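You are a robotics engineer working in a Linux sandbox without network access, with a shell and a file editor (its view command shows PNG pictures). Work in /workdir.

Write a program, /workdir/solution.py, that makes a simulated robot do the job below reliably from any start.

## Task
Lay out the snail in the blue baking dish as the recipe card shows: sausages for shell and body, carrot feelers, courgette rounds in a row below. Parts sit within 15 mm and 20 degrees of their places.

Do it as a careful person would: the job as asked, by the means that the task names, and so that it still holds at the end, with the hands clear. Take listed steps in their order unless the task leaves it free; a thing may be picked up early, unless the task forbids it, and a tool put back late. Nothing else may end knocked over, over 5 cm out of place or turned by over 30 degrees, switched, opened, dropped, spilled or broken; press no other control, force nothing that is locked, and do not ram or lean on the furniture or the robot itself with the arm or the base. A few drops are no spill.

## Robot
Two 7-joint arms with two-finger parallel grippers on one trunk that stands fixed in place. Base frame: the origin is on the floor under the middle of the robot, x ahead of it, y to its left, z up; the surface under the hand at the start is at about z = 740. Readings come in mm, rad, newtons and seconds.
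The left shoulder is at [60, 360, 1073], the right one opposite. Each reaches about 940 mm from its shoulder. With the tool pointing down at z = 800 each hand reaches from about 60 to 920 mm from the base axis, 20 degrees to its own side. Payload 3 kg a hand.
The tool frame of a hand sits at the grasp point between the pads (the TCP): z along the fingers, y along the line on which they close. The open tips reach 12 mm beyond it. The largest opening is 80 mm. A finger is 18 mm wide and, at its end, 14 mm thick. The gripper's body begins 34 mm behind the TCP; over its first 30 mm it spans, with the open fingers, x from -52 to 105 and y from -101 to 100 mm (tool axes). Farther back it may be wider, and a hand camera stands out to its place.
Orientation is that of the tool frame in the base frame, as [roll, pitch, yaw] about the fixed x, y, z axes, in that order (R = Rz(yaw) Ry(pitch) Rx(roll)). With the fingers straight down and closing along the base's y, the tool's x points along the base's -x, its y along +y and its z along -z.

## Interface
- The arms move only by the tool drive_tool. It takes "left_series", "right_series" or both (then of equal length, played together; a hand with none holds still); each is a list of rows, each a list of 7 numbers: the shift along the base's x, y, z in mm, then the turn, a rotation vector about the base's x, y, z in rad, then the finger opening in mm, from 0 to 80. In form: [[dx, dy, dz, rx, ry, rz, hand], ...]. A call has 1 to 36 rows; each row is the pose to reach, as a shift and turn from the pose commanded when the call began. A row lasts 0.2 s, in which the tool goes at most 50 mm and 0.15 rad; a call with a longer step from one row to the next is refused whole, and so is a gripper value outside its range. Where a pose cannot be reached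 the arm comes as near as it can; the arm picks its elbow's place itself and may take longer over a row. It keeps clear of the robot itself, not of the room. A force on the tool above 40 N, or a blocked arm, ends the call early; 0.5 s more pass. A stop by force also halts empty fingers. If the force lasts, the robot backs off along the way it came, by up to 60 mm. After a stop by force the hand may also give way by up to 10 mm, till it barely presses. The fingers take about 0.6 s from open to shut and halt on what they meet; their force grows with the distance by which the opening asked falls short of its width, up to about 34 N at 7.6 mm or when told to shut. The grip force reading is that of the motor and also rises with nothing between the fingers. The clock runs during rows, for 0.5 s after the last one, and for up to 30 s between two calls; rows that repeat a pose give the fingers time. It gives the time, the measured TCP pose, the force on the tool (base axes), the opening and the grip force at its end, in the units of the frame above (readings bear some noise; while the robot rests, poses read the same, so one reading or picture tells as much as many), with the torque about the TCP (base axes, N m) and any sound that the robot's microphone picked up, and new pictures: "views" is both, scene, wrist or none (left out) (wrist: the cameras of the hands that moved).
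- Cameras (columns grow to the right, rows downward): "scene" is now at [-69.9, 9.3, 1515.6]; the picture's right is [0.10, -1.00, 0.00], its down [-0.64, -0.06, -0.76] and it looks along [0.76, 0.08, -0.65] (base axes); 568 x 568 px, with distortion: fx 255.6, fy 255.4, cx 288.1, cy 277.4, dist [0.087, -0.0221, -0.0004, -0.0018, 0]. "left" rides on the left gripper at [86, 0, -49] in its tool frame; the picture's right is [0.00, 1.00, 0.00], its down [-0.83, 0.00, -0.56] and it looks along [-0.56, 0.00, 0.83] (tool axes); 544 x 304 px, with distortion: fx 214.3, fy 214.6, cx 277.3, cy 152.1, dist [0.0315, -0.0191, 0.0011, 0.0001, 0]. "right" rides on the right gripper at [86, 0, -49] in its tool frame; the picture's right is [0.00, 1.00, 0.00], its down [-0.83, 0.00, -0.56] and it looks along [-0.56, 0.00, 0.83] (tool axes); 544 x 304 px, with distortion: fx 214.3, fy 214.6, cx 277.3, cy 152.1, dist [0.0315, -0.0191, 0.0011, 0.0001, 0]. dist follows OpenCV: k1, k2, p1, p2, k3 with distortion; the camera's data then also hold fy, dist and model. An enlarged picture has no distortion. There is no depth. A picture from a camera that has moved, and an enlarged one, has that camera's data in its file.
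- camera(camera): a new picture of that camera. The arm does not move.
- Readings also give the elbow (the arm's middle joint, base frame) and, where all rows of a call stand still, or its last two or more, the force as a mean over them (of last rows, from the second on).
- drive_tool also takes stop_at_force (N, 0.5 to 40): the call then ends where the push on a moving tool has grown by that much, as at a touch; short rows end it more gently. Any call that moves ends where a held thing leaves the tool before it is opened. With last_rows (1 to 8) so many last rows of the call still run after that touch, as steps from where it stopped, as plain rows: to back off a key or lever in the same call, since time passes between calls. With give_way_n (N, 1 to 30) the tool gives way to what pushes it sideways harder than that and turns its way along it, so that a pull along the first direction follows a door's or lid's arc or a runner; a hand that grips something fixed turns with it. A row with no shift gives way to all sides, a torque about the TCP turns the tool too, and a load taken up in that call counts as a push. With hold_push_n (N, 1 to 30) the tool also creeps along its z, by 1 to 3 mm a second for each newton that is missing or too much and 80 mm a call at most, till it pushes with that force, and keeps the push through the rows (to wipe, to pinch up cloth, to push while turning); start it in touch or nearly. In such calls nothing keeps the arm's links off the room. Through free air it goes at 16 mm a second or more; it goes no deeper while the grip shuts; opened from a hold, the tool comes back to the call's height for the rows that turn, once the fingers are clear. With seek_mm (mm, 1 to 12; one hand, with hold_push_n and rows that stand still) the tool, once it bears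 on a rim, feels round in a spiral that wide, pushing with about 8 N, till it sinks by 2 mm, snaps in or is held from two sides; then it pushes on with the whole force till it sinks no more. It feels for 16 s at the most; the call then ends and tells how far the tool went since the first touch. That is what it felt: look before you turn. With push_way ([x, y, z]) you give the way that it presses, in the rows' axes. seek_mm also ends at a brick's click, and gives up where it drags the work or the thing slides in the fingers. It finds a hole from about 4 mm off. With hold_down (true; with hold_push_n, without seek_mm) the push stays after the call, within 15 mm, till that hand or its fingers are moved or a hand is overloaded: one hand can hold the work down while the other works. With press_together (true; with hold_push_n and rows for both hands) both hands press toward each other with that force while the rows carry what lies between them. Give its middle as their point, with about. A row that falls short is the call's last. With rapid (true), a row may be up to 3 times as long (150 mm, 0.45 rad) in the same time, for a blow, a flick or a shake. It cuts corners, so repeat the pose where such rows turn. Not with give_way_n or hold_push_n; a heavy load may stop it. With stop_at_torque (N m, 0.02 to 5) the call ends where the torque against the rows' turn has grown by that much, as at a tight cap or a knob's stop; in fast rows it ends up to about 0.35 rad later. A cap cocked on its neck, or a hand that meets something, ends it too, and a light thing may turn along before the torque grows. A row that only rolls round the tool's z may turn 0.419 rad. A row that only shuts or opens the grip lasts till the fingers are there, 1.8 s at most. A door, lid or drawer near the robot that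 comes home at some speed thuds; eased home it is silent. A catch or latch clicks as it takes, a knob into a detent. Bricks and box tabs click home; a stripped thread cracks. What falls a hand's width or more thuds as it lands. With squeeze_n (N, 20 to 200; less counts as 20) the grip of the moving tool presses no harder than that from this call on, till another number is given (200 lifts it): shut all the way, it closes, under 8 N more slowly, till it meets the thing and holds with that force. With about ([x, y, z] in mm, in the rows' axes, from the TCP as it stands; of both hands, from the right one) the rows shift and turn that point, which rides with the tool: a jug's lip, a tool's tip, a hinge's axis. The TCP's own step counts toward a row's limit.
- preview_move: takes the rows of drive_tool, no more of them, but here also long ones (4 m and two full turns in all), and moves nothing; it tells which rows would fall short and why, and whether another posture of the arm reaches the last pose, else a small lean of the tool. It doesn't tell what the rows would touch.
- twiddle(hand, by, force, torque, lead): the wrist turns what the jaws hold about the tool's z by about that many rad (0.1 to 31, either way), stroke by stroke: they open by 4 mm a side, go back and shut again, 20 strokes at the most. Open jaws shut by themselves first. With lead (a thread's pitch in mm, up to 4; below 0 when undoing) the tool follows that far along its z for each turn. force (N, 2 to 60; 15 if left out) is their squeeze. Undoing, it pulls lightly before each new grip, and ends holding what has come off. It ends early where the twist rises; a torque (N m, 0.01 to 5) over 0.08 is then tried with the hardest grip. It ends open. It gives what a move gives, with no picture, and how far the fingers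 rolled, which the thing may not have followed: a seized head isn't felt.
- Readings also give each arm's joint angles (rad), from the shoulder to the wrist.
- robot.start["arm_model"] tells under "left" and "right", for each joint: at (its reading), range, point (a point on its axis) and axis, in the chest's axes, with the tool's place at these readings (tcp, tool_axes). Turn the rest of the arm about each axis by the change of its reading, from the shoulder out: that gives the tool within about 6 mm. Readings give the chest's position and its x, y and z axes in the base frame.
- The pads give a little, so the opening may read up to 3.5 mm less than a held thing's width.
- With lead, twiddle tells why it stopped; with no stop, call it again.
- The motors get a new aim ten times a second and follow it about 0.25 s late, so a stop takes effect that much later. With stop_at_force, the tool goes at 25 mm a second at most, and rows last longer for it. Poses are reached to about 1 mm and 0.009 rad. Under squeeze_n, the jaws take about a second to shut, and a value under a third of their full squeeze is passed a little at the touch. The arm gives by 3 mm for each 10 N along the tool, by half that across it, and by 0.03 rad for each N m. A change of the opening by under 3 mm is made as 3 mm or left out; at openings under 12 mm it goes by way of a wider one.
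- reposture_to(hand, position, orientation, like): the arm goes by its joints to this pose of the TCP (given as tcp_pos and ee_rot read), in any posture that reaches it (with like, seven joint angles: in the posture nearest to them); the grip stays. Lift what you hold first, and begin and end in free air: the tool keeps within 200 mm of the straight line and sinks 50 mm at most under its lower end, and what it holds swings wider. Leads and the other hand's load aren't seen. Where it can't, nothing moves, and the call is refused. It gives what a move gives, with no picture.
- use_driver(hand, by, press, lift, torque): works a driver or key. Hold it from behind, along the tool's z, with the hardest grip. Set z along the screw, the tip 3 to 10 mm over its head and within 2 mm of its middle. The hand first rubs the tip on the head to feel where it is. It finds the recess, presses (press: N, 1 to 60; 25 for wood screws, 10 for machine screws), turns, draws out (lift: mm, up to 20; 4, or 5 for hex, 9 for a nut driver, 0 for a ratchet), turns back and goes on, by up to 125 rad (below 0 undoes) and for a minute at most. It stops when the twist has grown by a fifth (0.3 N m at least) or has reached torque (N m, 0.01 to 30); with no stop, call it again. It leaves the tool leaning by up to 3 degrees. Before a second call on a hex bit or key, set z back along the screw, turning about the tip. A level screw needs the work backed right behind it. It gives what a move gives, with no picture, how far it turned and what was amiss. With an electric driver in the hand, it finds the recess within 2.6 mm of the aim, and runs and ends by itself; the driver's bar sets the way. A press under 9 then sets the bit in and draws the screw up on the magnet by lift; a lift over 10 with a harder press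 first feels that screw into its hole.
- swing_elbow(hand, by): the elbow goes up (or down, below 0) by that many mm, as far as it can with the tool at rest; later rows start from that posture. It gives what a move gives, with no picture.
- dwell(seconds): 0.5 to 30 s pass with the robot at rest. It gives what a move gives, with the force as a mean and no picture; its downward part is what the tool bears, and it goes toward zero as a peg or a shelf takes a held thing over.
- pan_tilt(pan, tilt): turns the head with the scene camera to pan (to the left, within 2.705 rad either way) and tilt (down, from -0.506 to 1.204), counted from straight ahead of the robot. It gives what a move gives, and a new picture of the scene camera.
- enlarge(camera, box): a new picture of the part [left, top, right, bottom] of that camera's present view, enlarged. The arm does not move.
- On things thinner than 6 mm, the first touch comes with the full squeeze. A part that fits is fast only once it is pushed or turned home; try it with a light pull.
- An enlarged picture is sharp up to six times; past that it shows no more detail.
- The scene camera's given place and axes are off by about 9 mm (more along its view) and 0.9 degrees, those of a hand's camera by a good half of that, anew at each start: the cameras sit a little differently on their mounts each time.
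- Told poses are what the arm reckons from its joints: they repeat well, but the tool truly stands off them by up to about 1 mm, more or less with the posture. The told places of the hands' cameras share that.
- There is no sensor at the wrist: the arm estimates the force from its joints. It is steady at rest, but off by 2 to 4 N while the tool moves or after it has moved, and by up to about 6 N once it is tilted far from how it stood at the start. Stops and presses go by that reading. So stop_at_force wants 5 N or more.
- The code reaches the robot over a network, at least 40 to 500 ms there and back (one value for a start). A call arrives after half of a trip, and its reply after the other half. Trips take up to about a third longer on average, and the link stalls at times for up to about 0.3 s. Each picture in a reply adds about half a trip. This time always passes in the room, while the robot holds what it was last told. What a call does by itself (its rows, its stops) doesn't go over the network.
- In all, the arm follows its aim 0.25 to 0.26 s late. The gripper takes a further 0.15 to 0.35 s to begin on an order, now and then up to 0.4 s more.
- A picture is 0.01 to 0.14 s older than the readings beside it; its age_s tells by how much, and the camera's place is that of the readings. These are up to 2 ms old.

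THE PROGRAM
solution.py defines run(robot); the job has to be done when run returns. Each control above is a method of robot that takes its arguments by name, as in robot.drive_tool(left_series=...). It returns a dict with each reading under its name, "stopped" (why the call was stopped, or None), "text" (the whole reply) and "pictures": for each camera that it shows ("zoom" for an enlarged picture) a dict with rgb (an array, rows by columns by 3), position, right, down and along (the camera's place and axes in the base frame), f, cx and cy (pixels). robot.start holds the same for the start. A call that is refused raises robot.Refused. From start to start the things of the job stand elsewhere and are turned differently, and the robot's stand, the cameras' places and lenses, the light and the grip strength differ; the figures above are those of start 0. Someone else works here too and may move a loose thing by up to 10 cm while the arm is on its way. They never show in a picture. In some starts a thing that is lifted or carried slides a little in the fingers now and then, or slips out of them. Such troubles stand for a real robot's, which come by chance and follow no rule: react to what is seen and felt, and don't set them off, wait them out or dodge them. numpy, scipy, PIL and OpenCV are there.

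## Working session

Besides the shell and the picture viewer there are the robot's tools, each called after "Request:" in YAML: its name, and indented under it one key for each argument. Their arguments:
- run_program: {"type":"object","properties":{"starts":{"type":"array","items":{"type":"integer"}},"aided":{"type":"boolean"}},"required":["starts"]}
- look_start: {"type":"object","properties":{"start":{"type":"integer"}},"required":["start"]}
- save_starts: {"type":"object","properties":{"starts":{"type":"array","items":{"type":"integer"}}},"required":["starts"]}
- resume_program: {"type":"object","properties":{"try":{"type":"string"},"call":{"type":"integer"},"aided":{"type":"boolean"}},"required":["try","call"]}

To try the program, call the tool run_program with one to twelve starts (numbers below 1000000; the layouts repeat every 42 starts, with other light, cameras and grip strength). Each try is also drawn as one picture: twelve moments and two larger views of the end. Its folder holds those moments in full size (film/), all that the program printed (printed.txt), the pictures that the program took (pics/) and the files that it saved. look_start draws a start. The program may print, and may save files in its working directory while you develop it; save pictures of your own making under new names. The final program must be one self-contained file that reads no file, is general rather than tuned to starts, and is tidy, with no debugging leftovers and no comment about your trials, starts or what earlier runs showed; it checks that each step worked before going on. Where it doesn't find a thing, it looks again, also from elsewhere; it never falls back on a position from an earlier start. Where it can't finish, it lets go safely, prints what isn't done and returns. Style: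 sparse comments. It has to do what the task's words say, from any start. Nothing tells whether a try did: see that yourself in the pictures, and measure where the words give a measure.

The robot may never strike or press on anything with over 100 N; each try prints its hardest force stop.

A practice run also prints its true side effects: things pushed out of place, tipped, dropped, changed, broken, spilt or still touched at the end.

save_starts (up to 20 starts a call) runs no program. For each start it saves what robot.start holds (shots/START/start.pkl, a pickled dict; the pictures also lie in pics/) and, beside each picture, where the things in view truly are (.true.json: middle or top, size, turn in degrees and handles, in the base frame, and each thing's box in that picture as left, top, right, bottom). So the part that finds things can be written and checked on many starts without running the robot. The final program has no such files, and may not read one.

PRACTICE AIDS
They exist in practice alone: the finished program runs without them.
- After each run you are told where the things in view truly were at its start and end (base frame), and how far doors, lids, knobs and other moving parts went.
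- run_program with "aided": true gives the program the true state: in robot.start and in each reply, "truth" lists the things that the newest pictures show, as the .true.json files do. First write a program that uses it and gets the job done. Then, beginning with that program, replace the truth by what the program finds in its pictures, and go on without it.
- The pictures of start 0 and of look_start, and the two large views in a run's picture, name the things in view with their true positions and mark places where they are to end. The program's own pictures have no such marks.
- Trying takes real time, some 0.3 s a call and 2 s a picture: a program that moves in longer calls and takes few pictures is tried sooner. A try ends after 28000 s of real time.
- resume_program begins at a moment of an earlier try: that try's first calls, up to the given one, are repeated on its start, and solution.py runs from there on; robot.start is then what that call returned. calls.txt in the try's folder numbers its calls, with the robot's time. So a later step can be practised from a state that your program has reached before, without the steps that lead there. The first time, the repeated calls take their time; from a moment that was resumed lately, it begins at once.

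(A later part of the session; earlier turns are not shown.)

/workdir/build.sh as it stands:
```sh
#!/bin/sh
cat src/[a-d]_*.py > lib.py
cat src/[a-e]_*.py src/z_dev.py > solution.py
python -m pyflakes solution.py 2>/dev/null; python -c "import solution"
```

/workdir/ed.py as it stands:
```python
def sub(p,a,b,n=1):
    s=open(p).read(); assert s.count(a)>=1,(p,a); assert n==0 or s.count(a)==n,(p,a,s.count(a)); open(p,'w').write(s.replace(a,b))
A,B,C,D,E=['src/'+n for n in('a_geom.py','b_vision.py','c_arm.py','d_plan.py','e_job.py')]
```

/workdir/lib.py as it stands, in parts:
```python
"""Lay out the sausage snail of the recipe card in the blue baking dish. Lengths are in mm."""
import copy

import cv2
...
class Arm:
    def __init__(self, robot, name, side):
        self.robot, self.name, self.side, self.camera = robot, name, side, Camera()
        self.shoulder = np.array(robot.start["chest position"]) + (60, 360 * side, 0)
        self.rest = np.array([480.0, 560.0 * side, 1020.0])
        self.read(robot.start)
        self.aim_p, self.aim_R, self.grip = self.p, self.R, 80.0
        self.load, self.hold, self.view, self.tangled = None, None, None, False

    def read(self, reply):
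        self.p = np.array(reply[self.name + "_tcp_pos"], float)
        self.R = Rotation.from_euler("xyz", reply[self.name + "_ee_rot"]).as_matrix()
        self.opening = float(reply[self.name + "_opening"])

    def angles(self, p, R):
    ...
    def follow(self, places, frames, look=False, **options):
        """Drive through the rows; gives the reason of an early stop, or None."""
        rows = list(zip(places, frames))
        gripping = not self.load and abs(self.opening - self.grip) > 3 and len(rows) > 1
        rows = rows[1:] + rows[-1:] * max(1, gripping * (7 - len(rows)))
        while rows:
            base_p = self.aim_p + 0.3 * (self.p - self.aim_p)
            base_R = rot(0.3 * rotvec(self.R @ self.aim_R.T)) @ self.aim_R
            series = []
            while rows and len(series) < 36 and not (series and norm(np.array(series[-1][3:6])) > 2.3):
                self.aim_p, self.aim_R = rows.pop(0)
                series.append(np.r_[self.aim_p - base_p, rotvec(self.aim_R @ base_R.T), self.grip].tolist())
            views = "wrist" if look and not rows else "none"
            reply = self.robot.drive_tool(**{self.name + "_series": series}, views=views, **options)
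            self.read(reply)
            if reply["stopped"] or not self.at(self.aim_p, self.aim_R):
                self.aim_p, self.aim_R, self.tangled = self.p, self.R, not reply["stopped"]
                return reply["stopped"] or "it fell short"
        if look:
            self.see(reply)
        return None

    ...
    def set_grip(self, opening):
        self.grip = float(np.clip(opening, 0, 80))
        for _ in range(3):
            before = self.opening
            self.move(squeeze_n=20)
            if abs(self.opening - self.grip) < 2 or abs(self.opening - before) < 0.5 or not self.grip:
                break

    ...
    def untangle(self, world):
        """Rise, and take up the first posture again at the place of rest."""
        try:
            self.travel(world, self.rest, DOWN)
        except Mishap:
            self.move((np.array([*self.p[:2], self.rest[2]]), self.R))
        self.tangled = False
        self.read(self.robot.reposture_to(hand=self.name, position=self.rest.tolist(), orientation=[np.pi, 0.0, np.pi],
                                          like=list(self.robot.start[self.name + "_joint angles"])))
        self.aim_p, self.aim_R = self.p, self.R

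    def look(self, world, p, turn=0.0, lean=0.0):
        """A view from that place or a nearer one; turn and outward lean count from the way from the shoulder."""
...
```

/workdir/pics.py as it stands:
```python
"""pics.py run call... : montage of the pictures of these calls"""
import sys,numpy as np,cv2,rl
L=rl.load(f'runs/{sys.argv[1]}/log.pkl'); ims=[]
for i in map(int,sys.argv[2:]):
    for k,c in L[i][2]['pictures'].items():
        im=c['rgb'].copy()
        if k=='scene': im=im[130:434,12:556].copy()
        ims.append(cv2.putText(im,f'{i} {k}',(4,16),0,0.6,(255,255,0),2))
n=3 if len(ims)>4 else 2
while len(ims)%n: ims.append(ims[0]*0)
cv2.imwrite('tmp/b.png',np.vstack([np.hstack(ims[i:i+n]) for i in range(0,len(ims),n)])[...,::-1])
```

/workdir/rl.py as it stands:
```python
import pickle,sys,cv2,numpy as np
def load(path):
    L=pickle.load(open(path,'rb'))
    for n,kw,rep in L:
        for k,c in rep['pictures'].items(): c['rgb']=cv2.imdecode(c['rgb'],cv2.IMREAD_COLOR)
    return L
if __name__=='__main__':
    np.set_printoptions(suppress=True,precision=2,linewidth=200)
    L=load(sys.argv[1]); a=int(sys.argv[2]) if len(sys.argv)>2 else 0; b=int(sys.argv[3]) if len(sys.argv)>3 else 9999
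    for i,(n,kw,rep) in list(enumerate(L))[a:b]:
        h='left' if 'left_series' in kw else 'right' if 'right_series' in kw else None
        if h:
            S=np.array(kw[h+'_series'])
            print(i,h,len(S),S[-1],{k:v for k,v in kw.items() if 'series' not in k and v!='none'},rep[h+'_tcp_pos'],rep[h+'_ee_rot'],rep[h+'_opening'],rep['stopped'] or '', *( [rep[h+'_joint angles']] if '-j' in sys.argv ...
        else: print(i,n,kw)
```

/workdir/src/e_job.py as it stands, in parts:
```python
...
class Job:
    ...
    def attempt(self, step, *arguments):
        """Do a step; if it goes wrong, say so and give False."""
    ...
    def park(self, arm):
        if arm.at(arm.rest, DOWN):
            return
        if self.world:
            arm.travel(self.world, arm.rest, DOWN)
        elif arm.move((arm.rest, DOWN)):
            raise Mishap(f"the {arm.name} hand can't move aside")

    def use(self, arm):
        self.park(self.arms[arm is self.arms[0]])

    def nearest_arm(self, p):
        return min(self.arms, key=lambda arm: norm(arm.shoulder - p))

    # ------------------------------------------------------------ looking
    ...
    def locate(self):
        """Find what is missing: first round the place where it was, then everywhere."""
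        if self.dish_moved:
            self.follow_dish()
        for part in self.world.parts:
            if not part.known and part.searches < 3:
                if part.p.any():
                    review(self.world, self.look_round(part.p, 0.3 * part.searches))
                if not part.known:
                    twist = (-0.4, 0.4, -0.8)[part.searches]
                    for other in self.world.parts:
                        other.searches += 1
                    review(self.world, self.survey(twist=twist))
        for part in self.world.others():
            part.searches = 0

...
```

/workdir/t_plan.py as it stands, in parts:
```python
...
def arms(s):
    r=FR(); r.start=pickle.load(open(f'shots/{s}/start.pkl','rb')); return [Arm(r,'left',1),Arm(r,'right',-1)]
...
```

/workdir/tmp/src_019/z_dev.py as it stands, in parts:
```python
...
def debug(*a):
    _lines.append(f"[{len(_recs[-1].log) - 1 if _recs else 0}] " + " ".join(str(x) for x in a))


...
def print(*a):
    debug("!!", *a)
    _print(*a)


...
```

```bash
cd /workdir && for s in 18 19; do grep -B4 -A5 "!! Trouble" runs/020_start$s/debug.txt | cut -c1-170; echo; done; grep -h "inspection\|dish in doubt\|set-down" runs/020_*/debug.txt | cut -c1-150; grep -c "known False" runs/020_*/debug.txt
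```

```text
[86]   left takes horseshoe [832.1 377.4 761. ] tilt 0 cost 0.5 direct True lean 0
[92]    held True 0.60 [ 0.7 -0.  -0. ] [-0.   0.  -3.3] 18.8
[95]   left takes tight [525.  407.4 749. ] tilt 0 cost 5.1 direct True lean 15
[99]    opening 45.5 for 51.5
[100] !! Trouble: the left hand didn't get there: stopped in row 2 (left hand): the held thing left the tool; the commanded pose is now the measured one.
[104] ('tight', -24.0, 34.8, -90) try 2
[104]   left takes tight [528.8 409.6 749. ] tilt 0 cost 6.0 direct True lean 35
[108]    held True 0.49 [-0.1 -0.6 -0.1] [ 3.9  0.  -3.5] 19.5
[108]    aim cost 2.9 shift [-4. -2. -0.]
[111]   left takes long [733.3 430.  761. ] tilt 0 cost 1.1 direct True lean 0

[118]    opening 19.6 for 19.5
[120]    aim cost 1.7 shift [ 4. -2. -0.]
[123]   left takes short [718.4 498.7 761. ] tilt 0 cost 2.2 direct True lean 0
[126]    opening 29.8 for 19.5
[128] !! Trouble: the fingers didn't shut on the short.
[132] ('short', -4.4, -0.5, -135) try 2
[132]   left takes short [718.2 498.5 761. ] tilt 0 cost 2.2 direct True lean 0
[136]    aim cost 1.9 shift [-4. -4. -0.]
[146]   right takes straight [ 511.7 -286.9  761. ] tilt 0 cost 0.1 direct True lean 0
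[153]   right takes straight [ 850.5 -348.4  757.4] tilt 14 cost 0.9 direct True lean 0

[47]    set-down stop [ 0.3 -0.2  1.8] 
[124]    set-down stop [-0.3  0.4  2.3] 
[132]    set-down stop [ 0.4 -0.4  3. ] 
[156]    set-down stop [0.2 0.8 6.9] 
[25]    set-down stop [ 0.4 -0.1  2.2] 
[32]    set-down stop [0.3 0.4 1.9] 
[76]    set-down stop [ 0.  -0.6  3. ] 
[68]    dish in doubt
[238]    dish in doubt
[260]    dish in doubt
runs/020_start11/debug.txt:0
runs/020_start15/debug.txt:0
runs/020_start16/debug.txt:1
runs/020_start17/debug.txt:0
runs/020_start18/debug.txt:0
runs/020_start19/debug.txt:0
runs/020_start5/debug.txt:2
runs/020_start7/debug.txt:1
```

```bash
cd /workdir && python rl.py runs/020_start7/log.pkl 111 131 -j | cut -c1-250; python - <<'E'
import rl
L=rl.load('runs/020_start7/log.pkl')
print(L[116][2]['text'][:600])
print([j['range'] for j in L[0][2]['arm_model']['left']['joints']] if 'joints' in L[0][2]['arm_model']['left'] else L[0][2]['arm_model']['left'])
E
echo; python rl.py runs/020_start19/log.pkl 123 136 | cut -c1-200; python pics.py 020_start19 124 128 133 136
```

```text
111 left 4 [-0.05 -0.   72.09  0.   -0.    0.   24.1 ] {'views': 'wrist'} [717.8, 238.1, 843.8] [3.141, 0.002, 0.59] 24.5  [-2.288, -0.86, 2.347, 1.688, 0.749, 0.923, -2.796]
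112 left 26 [-199.64  268.07  -32.76   -0.29   -0.14    2.27   65.52] {'views': 'wrist'} [517.9, 506.0, 810.4] [3.065, 0.244, 2.866] 65.9  [-2.262, -0.679, 2.108, 2.433, 1.545, 0.552, -1.684]
113 left 5 [-0.62  2.71  0.22 -0.    0.   -0.15 65.52] {'views': 'wrist'} [517.4, 509.0, 811.1] [3.063, 0.244, 2.716] 65.9  [-2.285, -0.668, 2.101, 2.429, 1.531, 0.592, -1.845]
114 left 3 [ 12.76  -1.84 -48.38  -0.     0.    -0.    65.52] {'stop_at_force': 8} [530.2, 506.4, 762.5] [3.063, 0.244, 2.716] 65.9  [-2.393, -0.803, 2.238, 2.335, 1.679, 0.606, -1.916]
115 left 1 [-0.01  0.17  0.07 -0.    0.   -0.    0.  ] {'squeeze_n': 20} [530.0, 507.1, 762.5] [3.063, 0.244, 2.705] 48.2  [-2.395, -0.805, 2.236, 2.335, 1.677, 0.609, -1.927]
116 left 26 [ 35.56 -17.57  63.3    0.88  -0.16  -2.17   0.  ] {} [562.4, 489.9, 830.3] [2.827, -0.346, 0.766] 47.9  [-1.841, -1.723, 1.731, 2.471, 2.222, 1.417, -3.641]
117 left 1 [ 0.  0.  0. -0.  0. -0.  0.] {'squeeze_n': 20} [562.2, 490.2, 830.1] [2.829, -0.346, 0.768] 47.9  [-1.841, -1.723, 1.733, 2.47, 2.22, 1.417, -3.639]
118 left 10 [  9.26  -3.47 -10.98   0.34  -0.08  -0.62   0.  ] {'views': 'wrist'} [562.8, 488.9, 830.1] [2.829, -0.346, 0.758] 47.9  [-1.841, -1.723, 1.731, 2.468, 2.22, 1.419, -3.646]
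119 left 1 [ 0.  0.  0.  0.  0. -0.  0.] {'squeeze_n': 20} [562.8, 488.8, 830.0] [2.829, -0.346, 0.759] 47.9  [-1.841, -1.723, 1.731, 2.47, 2.222, 1.419, -3.646]
120 left 10 [  8.8   -2.35 -10.81   0.34  -0.08  -0.62   0.  ] {'views': 'wrist'} [564.0, 487.5, 830.0] [2.836, -0.351, 0.756] 47.9  [-1.836, -1.726, 1.733, 2.466, 2.218, 1.41, -3.641]
121 left 1 [ 0.  0.  0. -0.  0.  0.  0.] {'squeeze_n': 20} [563.9, 487.6, 830.0] [2.836, -0.351, 0.756] 47.9  [-1.836, -1.726, 1.733, 2.466, 2.218, 1.41, -3.641]
122 left 10 [  7.63  -1.01 -10.74   0.33  -0.08  -0.62   0.  ] {'views': 'wrist'} [564.2, 486.8, 830.0] [2.836, -0.351, 0.756] 47.9  [-1.833, -1.724, 1.733, 2.466, 2.218, 1.408, -3.639]
123 left 4 [  0.   0. -90.  -0.   0.   0.   0.] {'stop_at_force': 6} [565.1, 484.8, 791.0] [2.843, -0.354, 0.763] 47.9  [-1.834, -1.723, 1.827, 2.429, 2.286, 1.328, -3.646]
124 left 1 [ 0.   0.   0.  -0.   0.   0.  65.4] {'squeeze_n': 20} [565.0, 484.9, 791.1] [2.843, -0.354, 0.763] 65.9  [-1.836, -1.723, 1.827, 2.429, 2.286, 1.328, -3.646]
125 left 4 [-14.14  -0.55  68.66  -0.     0.     0.    65.4 ] {'views': 'wrist'} [550.5, 484.3, 859.9] [2.845, -0.355, 0.761] 65.9  [-1.799, -1.682, 1.672, 2.524, 2.138, 1.417, -3.643]
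126 left 26 [-68.17  72.91 154.31  -0.56   0.2    2.29  65.4 ] {} [483.0, 556.3, 1013.9] [-3.14, 0.019, 3.058] 65.9  [-2.075, -1.401, 1.257, 2.316, 1.251, 1.679, -1.377]
127 left 2 [-2.74  3.07  5.99 -0.    0.02  0.09 65.4 ] {} [479.9, 560.0, 1020.4] [3.136, 0.0, 3.14] 65.9  [-2.087, -1.403, 1.244, 2.302, 1.223, 1.689, -1.299]
128 reposture_to {'hand': 'left', 'position': [480.0, 560.0, 1020.0], 'orientation': [3.141592653589793, 0.0, 3.141592653589793], 'like': [0.059, -0.126, 0.054, 2.381, 0.012, 0.887, 0.11]}
129 left 12 [  91.49  -72.04 -140.     -0.     -0.      1.15   65.4 ] {'views': 'wrist'} [571.9, 487.9, 880.4] [-3.14, -0.005, -1.995] 65.9  [-0.021, 0.251, -0.22, 2.302, 0.105, 0.599, 0.827]
130 left 12 [ 0.06 -0.16 49.88  0.   -0.   -1.2  65.4 ] {'views': 'wrist'} [571.1, 488.2, 930.2] [3.141, -0.002, 3.086] 65.9  [-0.14, 0.141, -0.106, 2.288, 0.021, 0.714, -0.316]
time_s: 385.6
left_tcp_pos: [562.4, 489.9, 830.3]
left_ee_rot: [2.827, -0.346, 0.766]
left_ft_force: [-2.5, -1.6, 0.3]
left_torque: [0.07, -0.18, 0.05]
left_opening: 47.9
left_gripper_force: 16.8
left_joint angles: [-1.841, -1.723, 1.731, 2.471, 2.222, 1.417, -3.641]
left_elbow: [221.1, 83.0, 1012.1]
left hand out of reach, approached as far as the arm can: row 24 (row 24: joint 2, 7 at its end (1 is at the shoulder); short by 2.0 mm and 0.122 rad)
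right_tcp_pos: [480.5, -559.7, 1020.6]
right_ee_rot: [3.138, 0.002, -3.138]
right_ft_force: [-0.2, -0.4, -0.3]
right_torque: [-0.02, -0.05, 0.15]
r
{'at': [0.06004, -0.12584, 0.05463, 2.38133, 0.01222, 0.88628, 0.10996], 'range': [[-2.86234, 2.86234], [-1.72788, 1.72788], [-2.86234, 2.86234], [0.10472, 3.03687], [-2.86234, 2.86234], [-0.57596, 3.12414], [-3.64774, 2.07694]], 'point': [[60.0, 360.0, 0.0], [60.0, 360.0, 0.0], [20.4, 362.4, 313.5], [101.7, 353.0, 323.8], [449.2, 314.4, 144.8], [449.2, 314.4, 144.8], [536.6, 304.8, 37.8]], 'axis': [[0.0, 0.0, -1.0], [0.0599, 0.9982, 0.0], [0.1253, -0.0075, -0.9921], [0.1139, 0.9935, 0.0069], [-0.77, 0.0839, 0.6325], [0.1062, 0.9943, -0.0026], [0.0006, 0.0026, 1.0]], 'slides': [False, False, False, False, False, False, False], 'tcp': [536.6, 304.5, -62.2], 'tool_axes': [[-1.0, -0.0036, 0.0006], [-0.0036, 1.0, -0.0026], [-0.0006, -0.0026, -1.0]]}

123 left 4 [-0.01 -0.07 72.18  0.    0.    0.   23.5 ] {'views': 'wrist'} [756.0, 84.4, 843.9] [3.14, 0.0, 1.126] 23.6 
124 left 14 [-40.74 432.07 -27.     0.     0.     0.22  33.5 ] {'views': 'wrist'} [715.4, 516.9, 817.3] [3.14, 0.005, 1.354] 33.7 
125 left 3 [  0.15  -0.12 -50.12   0.     0.    -0.    33.5 ] {'stop_at_force': 8} [715.4, 516.9, 766.8] [3.14, 0.004, 1.353] 33.7 
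126 left 1 [ 0.05 -0.1   0.03  0.    0.   -0.    0.  ] {'squeeze_n': 20} [715.4, 516.5, 766.8] [-3.141, -0.002, 1.353] 29.8 
127 left 1 [ 0.05  0.02  0.03 -0.   -0.   -0.   33.5 ] {'squeeze_n': 20} [715.4, 516.5, 766.8] [-3.141, -0.002, 1.353] 33.7 
128 left 4 [ 0.05  0.02 72.03 -0.   -0.   -0.   33.5 ] {'views': 'wrist'} [715.5, 516.6, 838.5] [-3.141, -0.002, 1.353] 33.7 
129 left 22 [  2.4  -14.62  33.61  -0.    -0.     2.36  33.5 ] {} [718.4, 501.7, 872.9] [-3.135, 0.003, -2.564] 33.7 
130 left 6 [ 0.41 -3.24  7.46  0.    0.    0.53 33.5 ] {'views': 'wrist'} [718.8, 498.8, 879.7] [-3.14, -0.002, -2.035] 33.7 
131 left 12 [-0.09 -0.05 50.09  0.   -0.   -1.2  33.5 ] {'views': 'wrist'} [718.6, 498.5, 930.3] [3.138, 0.002, 3.046] 33.7 
132 left 12 [ -0.03   0.04 -50.09  -0.     0.    -1.2   33.5 ] {'views': 'wrist'} [718.7, 498.4, 880.1] [-3.138, -0.002, 1.85] 33.7 
133 left 6 [ -3.39  17.87 -63.13  -0.    -0.    -0.49  33.5 ] {'views': 'wrist'} [715.3, 516.5, 816.7] [-3.142, -0.002, 1.358] 33.7 
134 left 3 [  0.25   0.   -49.94  -0.     0.    -0.    33.5 ] {'stop_at_force': 8} [715.3, 516.2, 767.2] [-3.141, -0.002, 1.359] 33.7 
135 left 1 [ 0.05  0.08 -0.09 -0.   -0.   -0.    0.  ] {'squeeze_n': 20} [715.2, 516.3, 767.4] [3.141, -0.002, 1.356] 17.7 
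```

View /workdir/tmp/b.png

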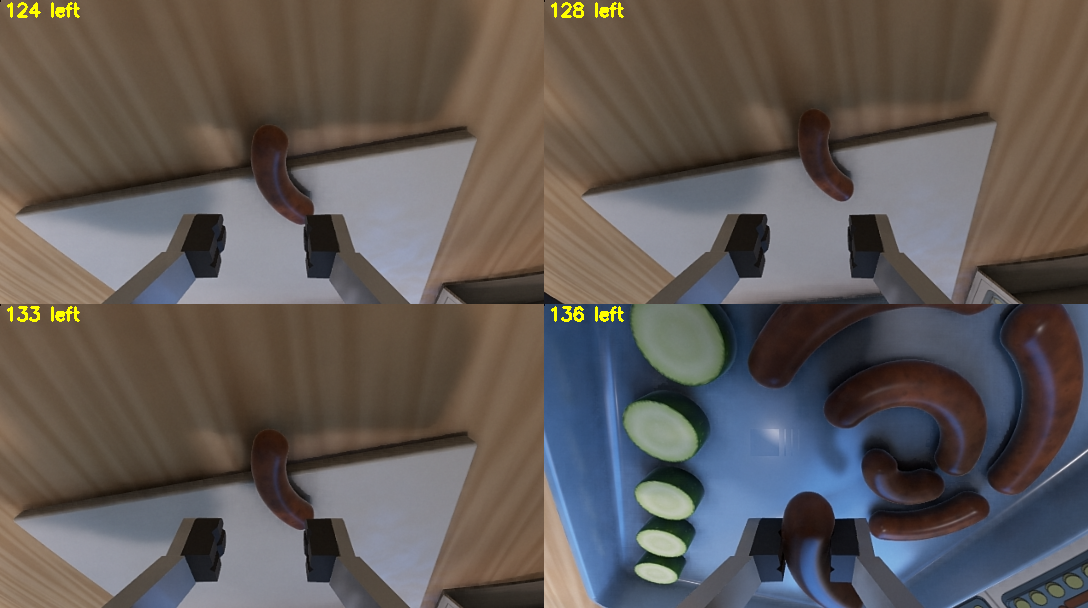

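```bash
cd /workdir && python - <<'E'
import pickle,glob,numpy as np
np.set_printoptions(suppress=True,precision=1,linewidth=200)
F=[]
for f in sorted(glob.glob('runs/0[12][0-9]_start*/log.pkl')):
    if int(f[5:8]) not in (15,16,17,20): continue
    L=pickle.load(open(f,'rb')); out=[]
    for h in('left','right'):
        J=np.array([r[h+'_joint angles'] for n,k,r in L if h+'_joint angles' in r]); e=np.array([r[h+'_elbow'] for n,k,r in L if h+'_elbow' in r])
        out.append(f'{h[0]} j1 {J[:,0].min():.1f}..{J[:,0].max():.1f} j3 {J[:,2].min():.1f}..{J[:,2].max():.1f} j5 {abs(J[:,4]).max():.1f} elb {e[:,2].min():.0f}')
    print(f[5:-8],*out)
    for i,(n,k,r) in enumerate(L):
        for h in('left','right'):
            S=k.get(h+'_series')
            if S and len(S)==1 and S[0][6]==0 and 'squeeze_n' in k and L[i-1][2][h+'_opening']-r[h+'_opening']>1:
                F.append((r['time_s']-L[i-1][2]['time_s'],L[i-1][2][h+'_opening'],r[h+'_opening'],r[h+'_gripper_force']))
F=np.array(F); print(len(F)); print(F[np.argsort(F[:,3])[:8]]); print(np.percentile(F,[5,50,95],axis=0))
L=pickle.load(open('runs/020_start7/log.pkl','rb'))
for i in range(96,112): print(i,np.array(L[i][2].get('left_tcp_pos',0)),np.array(L[i][2].get('left_joint angles',0)),np.array(L[i][2].get('left_elbow',0)))
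E
```

```text
015_start1 l j1 -1.4..0.6 j3 -0.3..1.0 j5 2.7 elb 1082 r j1 -2.5..0.8 j3 -0.3..2.4 j5 1.6 elb 1047
015_start2 l j1 -2.5..0.4 j3 -0.3..2.5 j5 1.3 elb 1103 r j1 -1.2..0.8 j3 -0.3..1.0 j5 1.4 elb 1068
015_start3 l j1 -2.9..0.3 j3 -0.3..2.7 j5 1.5 elb 1038 r j1 -0.4..1.0 j3 -0.9..0.8 j5 1.0 elb 1053
016_start12 l j1 -2.3..0.6 j3 -0.4..1.9 j5 0.8 elb 1068 r j1 -0.5..0.7 j3 -0.3..0.6 j5 1.6 elb 1090
016_start13 l j1 -1.2..0.7 j3 -0.2..1.1 j5 1.6 elb 1097 r j1 -0.5..1.1 j3 -0.7..0.8 j5 1.5 elb 1062
016_start4 l j1 -1.2..0.7 j3 -0.3..1.0 j5 1.1 elb 1101 r j1 -2.3..0.7 j3 -0.2..1.9 j5 1.2 elb 1034
016_start5 l j1 -2.0..0.5 j3 -0.3..1.8 j5 1.4 elb 1044 r j1 -2.5..0.7 j3 -0.3..2.5 j5 1.2 elb 1113
016_start6 l j1 -2.4..0.5 j3 -0.4..2.5 j5 1.6 elb 1056 r j1 -0.8..0.7 j3 -0.4..0.8 j5 1.1 elb 1121
016_start7 l j1 -2.4..0.5 j3 -0.3..2.0 j5 1.4 elb 1005 r j1 -0.6..1.0 j3 -0.6..0.6 j5 1.1 elb 1046
017_start10 l j1 -2.5..0.4 j3 -0.5..2.4 j5 1.1 elb 1071 r j1 -2.4..0.6 j3 -0.3..2.0 j5 1.4 elb 1056
017_start11 l j1 -2.5..0.4 j3 -0.5..2.4 j5 0.9 elb 1093 r j1 -1.1..0.5 j3 -0.3..0.9 j5 1.2 elb 1088
017_start14 l j1 -1.0..0.3 j3 -0.5..0.9 j5 1.8 elb 1111 r j1 -0.6..1.0 j3 -0.4..0.8 j5 0.9 elb 1070
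017_start4 l j1 -2.4..0.4 j3 -0.3..2.5 j5 1.1 elb 1090 r j1 -2.7..0.6 j3 0.0..2.6 j5 1.2 elb 1028
017_start5 l j1 -1.3..0.5 j3 -0.5..1.1 j5 1.1 elb 1108 r j1 -0.5..0.7 j3 -0.5..0.8 j5 1.3 elb 1071
017_start7 l j1 -2.9..0.9 j3 -0.7..2.7 j5 1.8 elb 1046 r j1 -0.8..0.9 j3 -0.5..0.7 j5 1.1 elb 1052
017_start8 l j1 -1.0..0.6 j3 -0.3..0.7 j5 0.8 elb 1091 r j1 -0.3..0.9 j3 -0.6..0.8 j5 1.2 elb 1074
017_start9 l j1 -2.2..0.4 j3 -0.5..1.9 j5 1.0 elb 1127 r j1 -0.7..0.7 j3 -0.3..0.8 j5 0.9 elb 1069
020_start11 l j1 -0.9..0.4 j3 -0.3..1.0 j5 0.9 elb 1087 r j1 -2.4..0.6 j3 -0.3..2.0 j5 1.2 elb 1049
020_start15 l j1 -0.7..0.4 j3 -0.3..0.9 j5 1.9 elb 1098 r j1 -0.4..0.8 j3 -0.4..0.8 j5 1.6 elb 1110
020_start16 l j1 -2.8..0.3 j3 -0.2..2.4 j5 1.6 elb 1070 r j1 -0.4..1.2 j3 -0.6..0.6 j5 0.7 elb 1103
020_start17 l j1 -1.1..0.4 j3 -0.3..1.0 j5 1.3 elb 1063 r j1 -0.5..0.5 j3 -0.2..0.8 j5 1.3 elb 1063
020_start18 l j1 -0.8..0.7 j3 -0.6..0.8 j5 2.4 elb 1108 r j1 -2.6..0.6 j3 -0.4..2.5 j5 1.3 elb 1048
020_start19 l j1 -0.9..0.4 j3 -0.4..0.8 j5 0.8 elb 1117 r j1 -0.7..0.6 j3 -0.3..0.9 j5 1.3 elb 1071
020_start5 l j1 -1.4..0.5 j3 -0.3..1.1 j5 1.8 elb 1122 r j1 -2.3..0.6 j3 -0.3..1.9 j5 1.3 elb 1054
020_start7 l j1 -2.7..0.8 j3 -0.7..2.4 j5 2.3 elb 1005 r j1 -1.1..0.9 j3 -0.5..0.9 j5 1.1 elb 1034
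516
[[ 0.8 13.6  0.   0. ]
 [ 1.7 33.7 29.8  0.1]
 [ 1.6 50.  38.1  0.1]
 [ 1.6 32.6 21.9  0.1]
 [ 1.3 29.8 14.1  0.1]
 [ 1.4 32.6 20.7  0.1]
 [ 1.6 28.6 13.   0.5]
 [ 1.6 35.  20.5  1.5]]
[[ 1.3 27.  12.5  7.8]
 [ 1.5 34.2 19.4 16.7]
 [ 2.1 63.4 47.5 19.4]]
96 [660.8 186.6 930.1] [-1.8 -0.9  1.9  1.8  1.   1.2  0.6] [ 202.1  123.9 1248. ]
97 [ 649.2  226.8 1000.3] [-1.8 -0.7  1.8  1.9  0.7  1.2 -0.2] [ 185.1  168.1 1306. ]
98 [ 690.1  296.9 1000.2] [-2.2 -0.5  2.1  1.8  0.5  1.1 -1.6] [ 230.9  233.1 1320.1]
99 [ 479.9  559.9 1020.4] [-1.7 -0.5  1.2  2.4  0.5  1.  -0.9] [ 150.  245. 1365.]
100 [ 479.8  560.3 1020.4] [-1.7 -0.5  1.2  2.4  0.5  1.  -0.9] [ 150.   245.9 1364.9]
101 [ 480.3  559.7 1020.3] [-1.7 -0.5  1.2  2.4  0.5  1.  -0.9] [ 150.1  245.  1365. ]
102 [ 480.2  559.8 1020.3] [-1.7 -0.5  1.2  2.4  0.5  1.  -0.9] [ 150.   246.  1364.9]
103 [ 480.4  559.5 1020.3] [-1.7 -0.5  1.2  2.4  0.5  1.  -0.9] [ 150.   246.  1364.9]
104 [795.7 443.3 816.9] [-2.7 -1.2  2.2  1.3  1.   1.1  0.4] [ 366.9  274.1 1143.2]
105 [796.5 443.2 766.6] [-2.7 -1.3  2.2  1.2  1.   1.1  0.4] [ 374.1  279.  1113.1]
106 [796.5 443.1 766.8] [-2.7 -1.3  2.2  1.2  1.   1.1  0.4] [ 374.1  279.  1113.1]
107 [742.7 302.  822. ] [-2.4 -0.9  2.4  1.6  0.8  0.9 -1.8] [ 317.  215. 1213.]
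108 [717.8 238.  822.9] [-2.3 -0.9  2.4  1.7  0.7  0.9 -2.8] [ 295.1  197.  1230.9]
109 [717.7 237.3 772.7] [-2.3 -1.   2.4  1.7  0.8  0.8 -2.8] [ 307.1  185.9 1197.1]
110 [717.9 237.9 771.6] [-2.4 -1.   2.4  1.6  0.8  0.8 -2.8] [ 308.   185.8 1196. ]
111 [717.8 238.1 843.8] [-2.3 -0.9  2.3  1.7  0.7  0.9 -2.8] [ 287.   190.1 1234.9]
```

```bash
cd /workdir && export OMP_NUM_THREADS=1 && python - <<'EOF'
from ed import *
sub(A,"import copy\n","import contextlib\nimport copy\n")
sub(C,"""        self.read(robot.start)
        self.aim_p, self.aim_R, self.grip = self.p, self.R, 80.0
        self.load, self.hold, self.view, self.tangled = None, None, None, False
""","""        self.load, self.hold, self.view, self.tangled = None, None, None, False
        self.read(robot.start)
        self.aim_p, self.aim_R, self.grip = self.p, self.R, 80.0
""")
sub(C,"""        self.opening = float(reply[self.name + "_opening"])
""","""        self.opening, self.squeeze = float(reply[self.name + "_opening"]), float(reply[self.name + "_gripper_force"])
        self.tangled |= abs(reply[self.name + "_joint angles"][2]) > 1.5
""")
sub(C,"""                self.aim_p, self.aim_R, self.tangled = self.p, self.R, not reply["stopped"]
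""","""                self.aim_p, self.aim_R = self.p, self.R
                self.tangled |= not reply["stopped"]
""")
sub(C,"""            if abs(self.opening - self.grip) < 2 or abs(self.opening - before) < 0.5 or not self.grip:
""","""            holding = not self.grip and self.squeeze > 8
            if holding or abs(self.opening - self.grip) < 2 or abs(self.opening - before) < 0.5:
""")
sub(C,"""        self.tangled = False
        self.read(self.robot.reposture_to(hand=self.name, position=self.rest.tolist(), orientation=[np.pi, 0.0, np.pi],
                                          like=list(self.robot.start[self.name + "_joint angles"])))
        self.aim_p, self.aim_R = self.p, self.R
""","""        with contextlib.suppress(self.robot.Refused):
            self.read(self.robot.reposture_to(hand=self.name, position=self.rest.tolist(), orientation=[np.pi, 0, np.pi],
                                              like=list(self.robot.start[self.name + "_joint angles"])))
        self.aim_p, self.aim_R, self.tangled = self.p, self.R, False
""")
sub(E,"""        self.park(self.arms[arm is self.arms[0]])
""","""        self.park(self.arms[arm is self.arms[0]])
        if arm.tangled and not arm.load:
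            debug("   untangle", arm.name)
            arm.untangle(self.world)
""")
sub(E,"""                if self.dish_moved:
                    self.attempt(self.follow_dish)
""","""                if arm.tangled:
                    self.attempt(arm.untangle, self.world)
                if self.dish_moved:
                    self.attempt(self.follow_dish)
""")
EOF
./build.sh; python - <<'E'
import pickle,glob,numpy as np
np.set_printoptions(suppress=True,precision=1,linewidth=200)
for f in sorted(glob.glob('runs/020_start*/log.pkl'))+sorted(glob.glob('runs/017_start*/log.pkl')):
    L=pickle.load(open(f,'rb'))
    for h in('left','right'):
        I=[i for i,(n,k,r) in enumerate(L) if h+'_joint angles' in r]
        for a,b in zip(I,I[1:]):
            if abs(L[b][2][h+'_joint angles'][2])>1.5:
                print(f[5:-8],h,b,np.array(L[a][2][h+'_tcp_pos']),np.array(L[a][2][h+'_joint angles'][:3]),'->',np.array(L[b][2][h+'_tcp_pos']),np.array(L[b][2][h+'_joint angles'][:3])); break
print([ (L[i][2]['time_s']-L[i-1][2]['time_s']) for L in [pickle.load(open('runs/020_start7/log.pkl','rb'))] for i in [128]])
E
```

```text
020_start11 right 187 [691.5 -61.3 999.9] [-0.3  0.8  1. ] -> [ 479.6 -560.2 1019.7] [-2.4  0.5  2. ]
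020_start16 left 68 [574.6  70.3 880. ] [-0.4  0.7  1. ] -> [ 479.6  560.3 1019.9] [-2.4  0.5  2. ]
020_start18 right 71 [ 583.9 -151.3  844.2] [0.1 0.4 0.1] -> [ 518.4 -409.1  954.5] [-2.3  0.2  2.1]
020_start5 right 202 [640.5 -10.2 999.7] [-0.3  0.8  1.1] -> [ 479.7 -559.8 1020.8] [-2.3  0.6  1.9]
020_start7 left 89 [ 479.7  559.9 1019.8] [-1.6 -0.4  1.1] -> [ 610.4 -123.8  816.7] [-2.  -1.2  2.4]
017_start10 left 198 [ 479.9  559.8 1020.1] [-1.4 -0.3  0.9] -> [659.4  38.3 929.6] [-1.9 -0.8  2.2]
017_start10 right 197 [ 689.9 -112.8  999.8] [-0.5  0.8  1.1] -> [ 480.  -560.3 1019.9] [-2.4  0.5  2. ]
017_start11 left 228 [ 480.3  559.4 1020. ] [-1.4 -0.3  0.9] -> [660.7  88.7 931.1] [-1.9 -0.7  2.2]
017_start4 left 185 [787.8  81.1 844.5] [-0.1  1.2  0.9] -> [537.2 471.1 988.1] [-2.1  0.3  1.8]
017_start4 right 187 [ 480.  -559.6 1019.4] [-1.6 -0.4  1.1] -> [ 808.2 -289.7  857.2] [-2.4 -0.9  2.4]
017_start7 left 92 [ 480.5  559.8 1019.2] [-1.6 -0.4  1.1] -> [ 622.2 -126.9  816.1] [-2.  -1.2  2.5]
017_start9 left 187 [640.3 149.9 999.7] [-0.8  0.8  1.3] -> [ 479.9  560.7 1019.8] [-2.2  0.6  1.9]
[4.199999999999989]
```

```bash
cd /workdir && export OMP_NUM_THREADS=1 && python - <<'EOF'
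from ed import *
sub(C,"np.array([480.0, 560.0 * side, 1020.0])","np.array([590.0, 560.0 * side, 1010.0])")
EOF
./build.sh; python - <<'E'
import cv2,numpy as np
ims=[cv2.imread(f'shots/{s}/pics/000_scene.png')[120:400,:] for s in (0,3,7,12)]
cv2.imwrite('tmp/b.png',np.vstack([np.hstack(ims[:2]),np.hstack(ims[2:])]))
E
```

```text
(no output)
```

View /workdir/tmp/b.png

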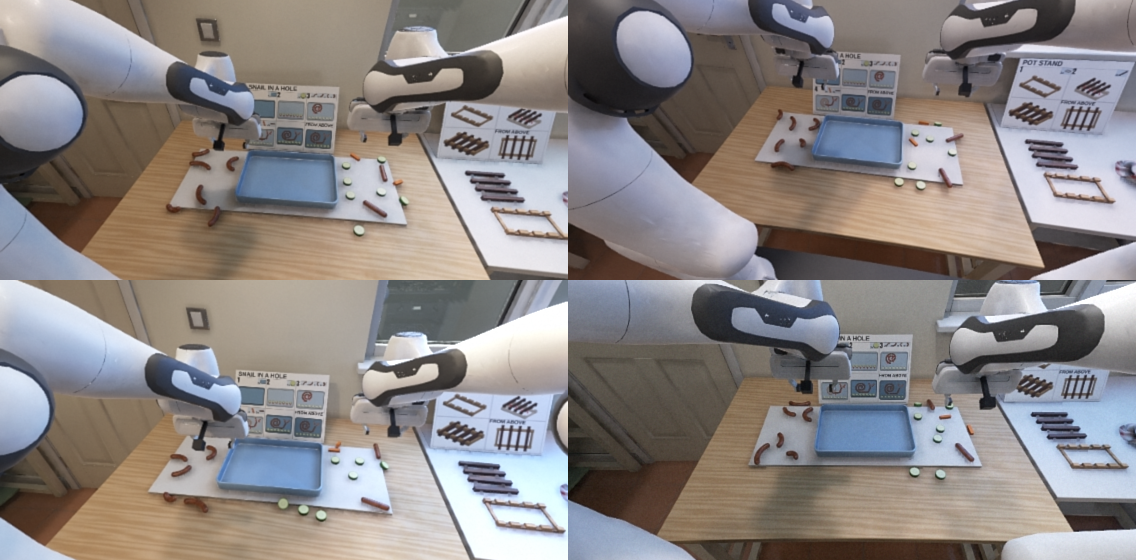

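```bash
cd /workdir && cat > final.sh <<'E'
#!/bin/sh
cat src/[a-e]_*.py | grep -v -E 'debug\(|^ *_d = ' > ${1:-solution.py}
python -m py_compile ${1:-solution.py}
E
chmod +x final.sh; ./final.sh tmp/final.py; wc tmp/final.py; awk 'length>120{print FILENAME": "FNR": "length": "$0}' tmp/final.py | cut -c14-; grep -n -B1 -A1 'debug(' src/e_job.py | grep -A1 -E ':$' | head -20; python -m pyflakes tmp/final.py
```

```text
 1602  9454 77976 tmp/final.py
 490: 121:                     row[:, j:j + 6] = -np.c_[normals @ view.told_R.T, np.cross(points - view.p, normals) @ view.told_R.T]
 881: 124:             legs = self.path((self.aim_p, self.aim_R), start), lifted(*self.path(start, *vias, end)), self.path(end, (p, R))
 899: 121:             self.read(self.robot.reposture_to(hand=self.name, position=self.rest.tolist(), orientation=[np.pi, 0, np.pi],
 997: 121:     found = Options(p=p[pick], R=R, opening=opening[pick], cost=cost[pick], width=width[i], along=along[i], skew=skew[i],
 1138: 125:     i, heading, yaw, lean, depth, beyond = product(np.arange(len(aims)), np.arange(12) * np.pi / 6, np.arange(8) * np.pi / 4,
 1139: 128:                                                    [0, 0.2, 0.35, 0.5, 0.62], [-4.8, 0, 3, part.shape.half_height - 2], [0, 18])
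 1264: 126:         return [arm.look(self.world, self.world.board.world(np.array([ahead, arm.side * outward, above])), turn + twist, lean)
 1529: 125:         return part.known and part.tilt < 0.2 and shift < (9 if strict else 12.5) and turn < np.radians(11 if strict else 16)
37-        if arm.tangled and not arm.load:
38:            debug("   untangle", arm.name)
--
112-        if not dish_stands(self.world, [arm.view]) and not contents_stand(self.world, arm.view):
113:            debug("   dish in doubt")
--
148-        if arm.move(hover, (p + shift, R), stop_at_force=8) and norm(arm.p - p - shift) > 3:
149:            debug("   stop at", arm.p, "for", p + shift)
--
164-        if not 0.6 * grasp.width - 1 < arm.opening < grasp.width + 4 + 20 * abs(grasp.skew):
--
--
230-        if arm.opening < 4:
--
--
239-            elif norm(rotvec(hold.held_R[0] @ aim.held_R.T)) > 0.26 or norm(hold.held_p[0] - aim.held_p) > 5:
--
--
248-        if stop and (arm.p[2] > p[2] + 9 or arm.opening < 4):
--
python3.13: No module named pyflakes
```

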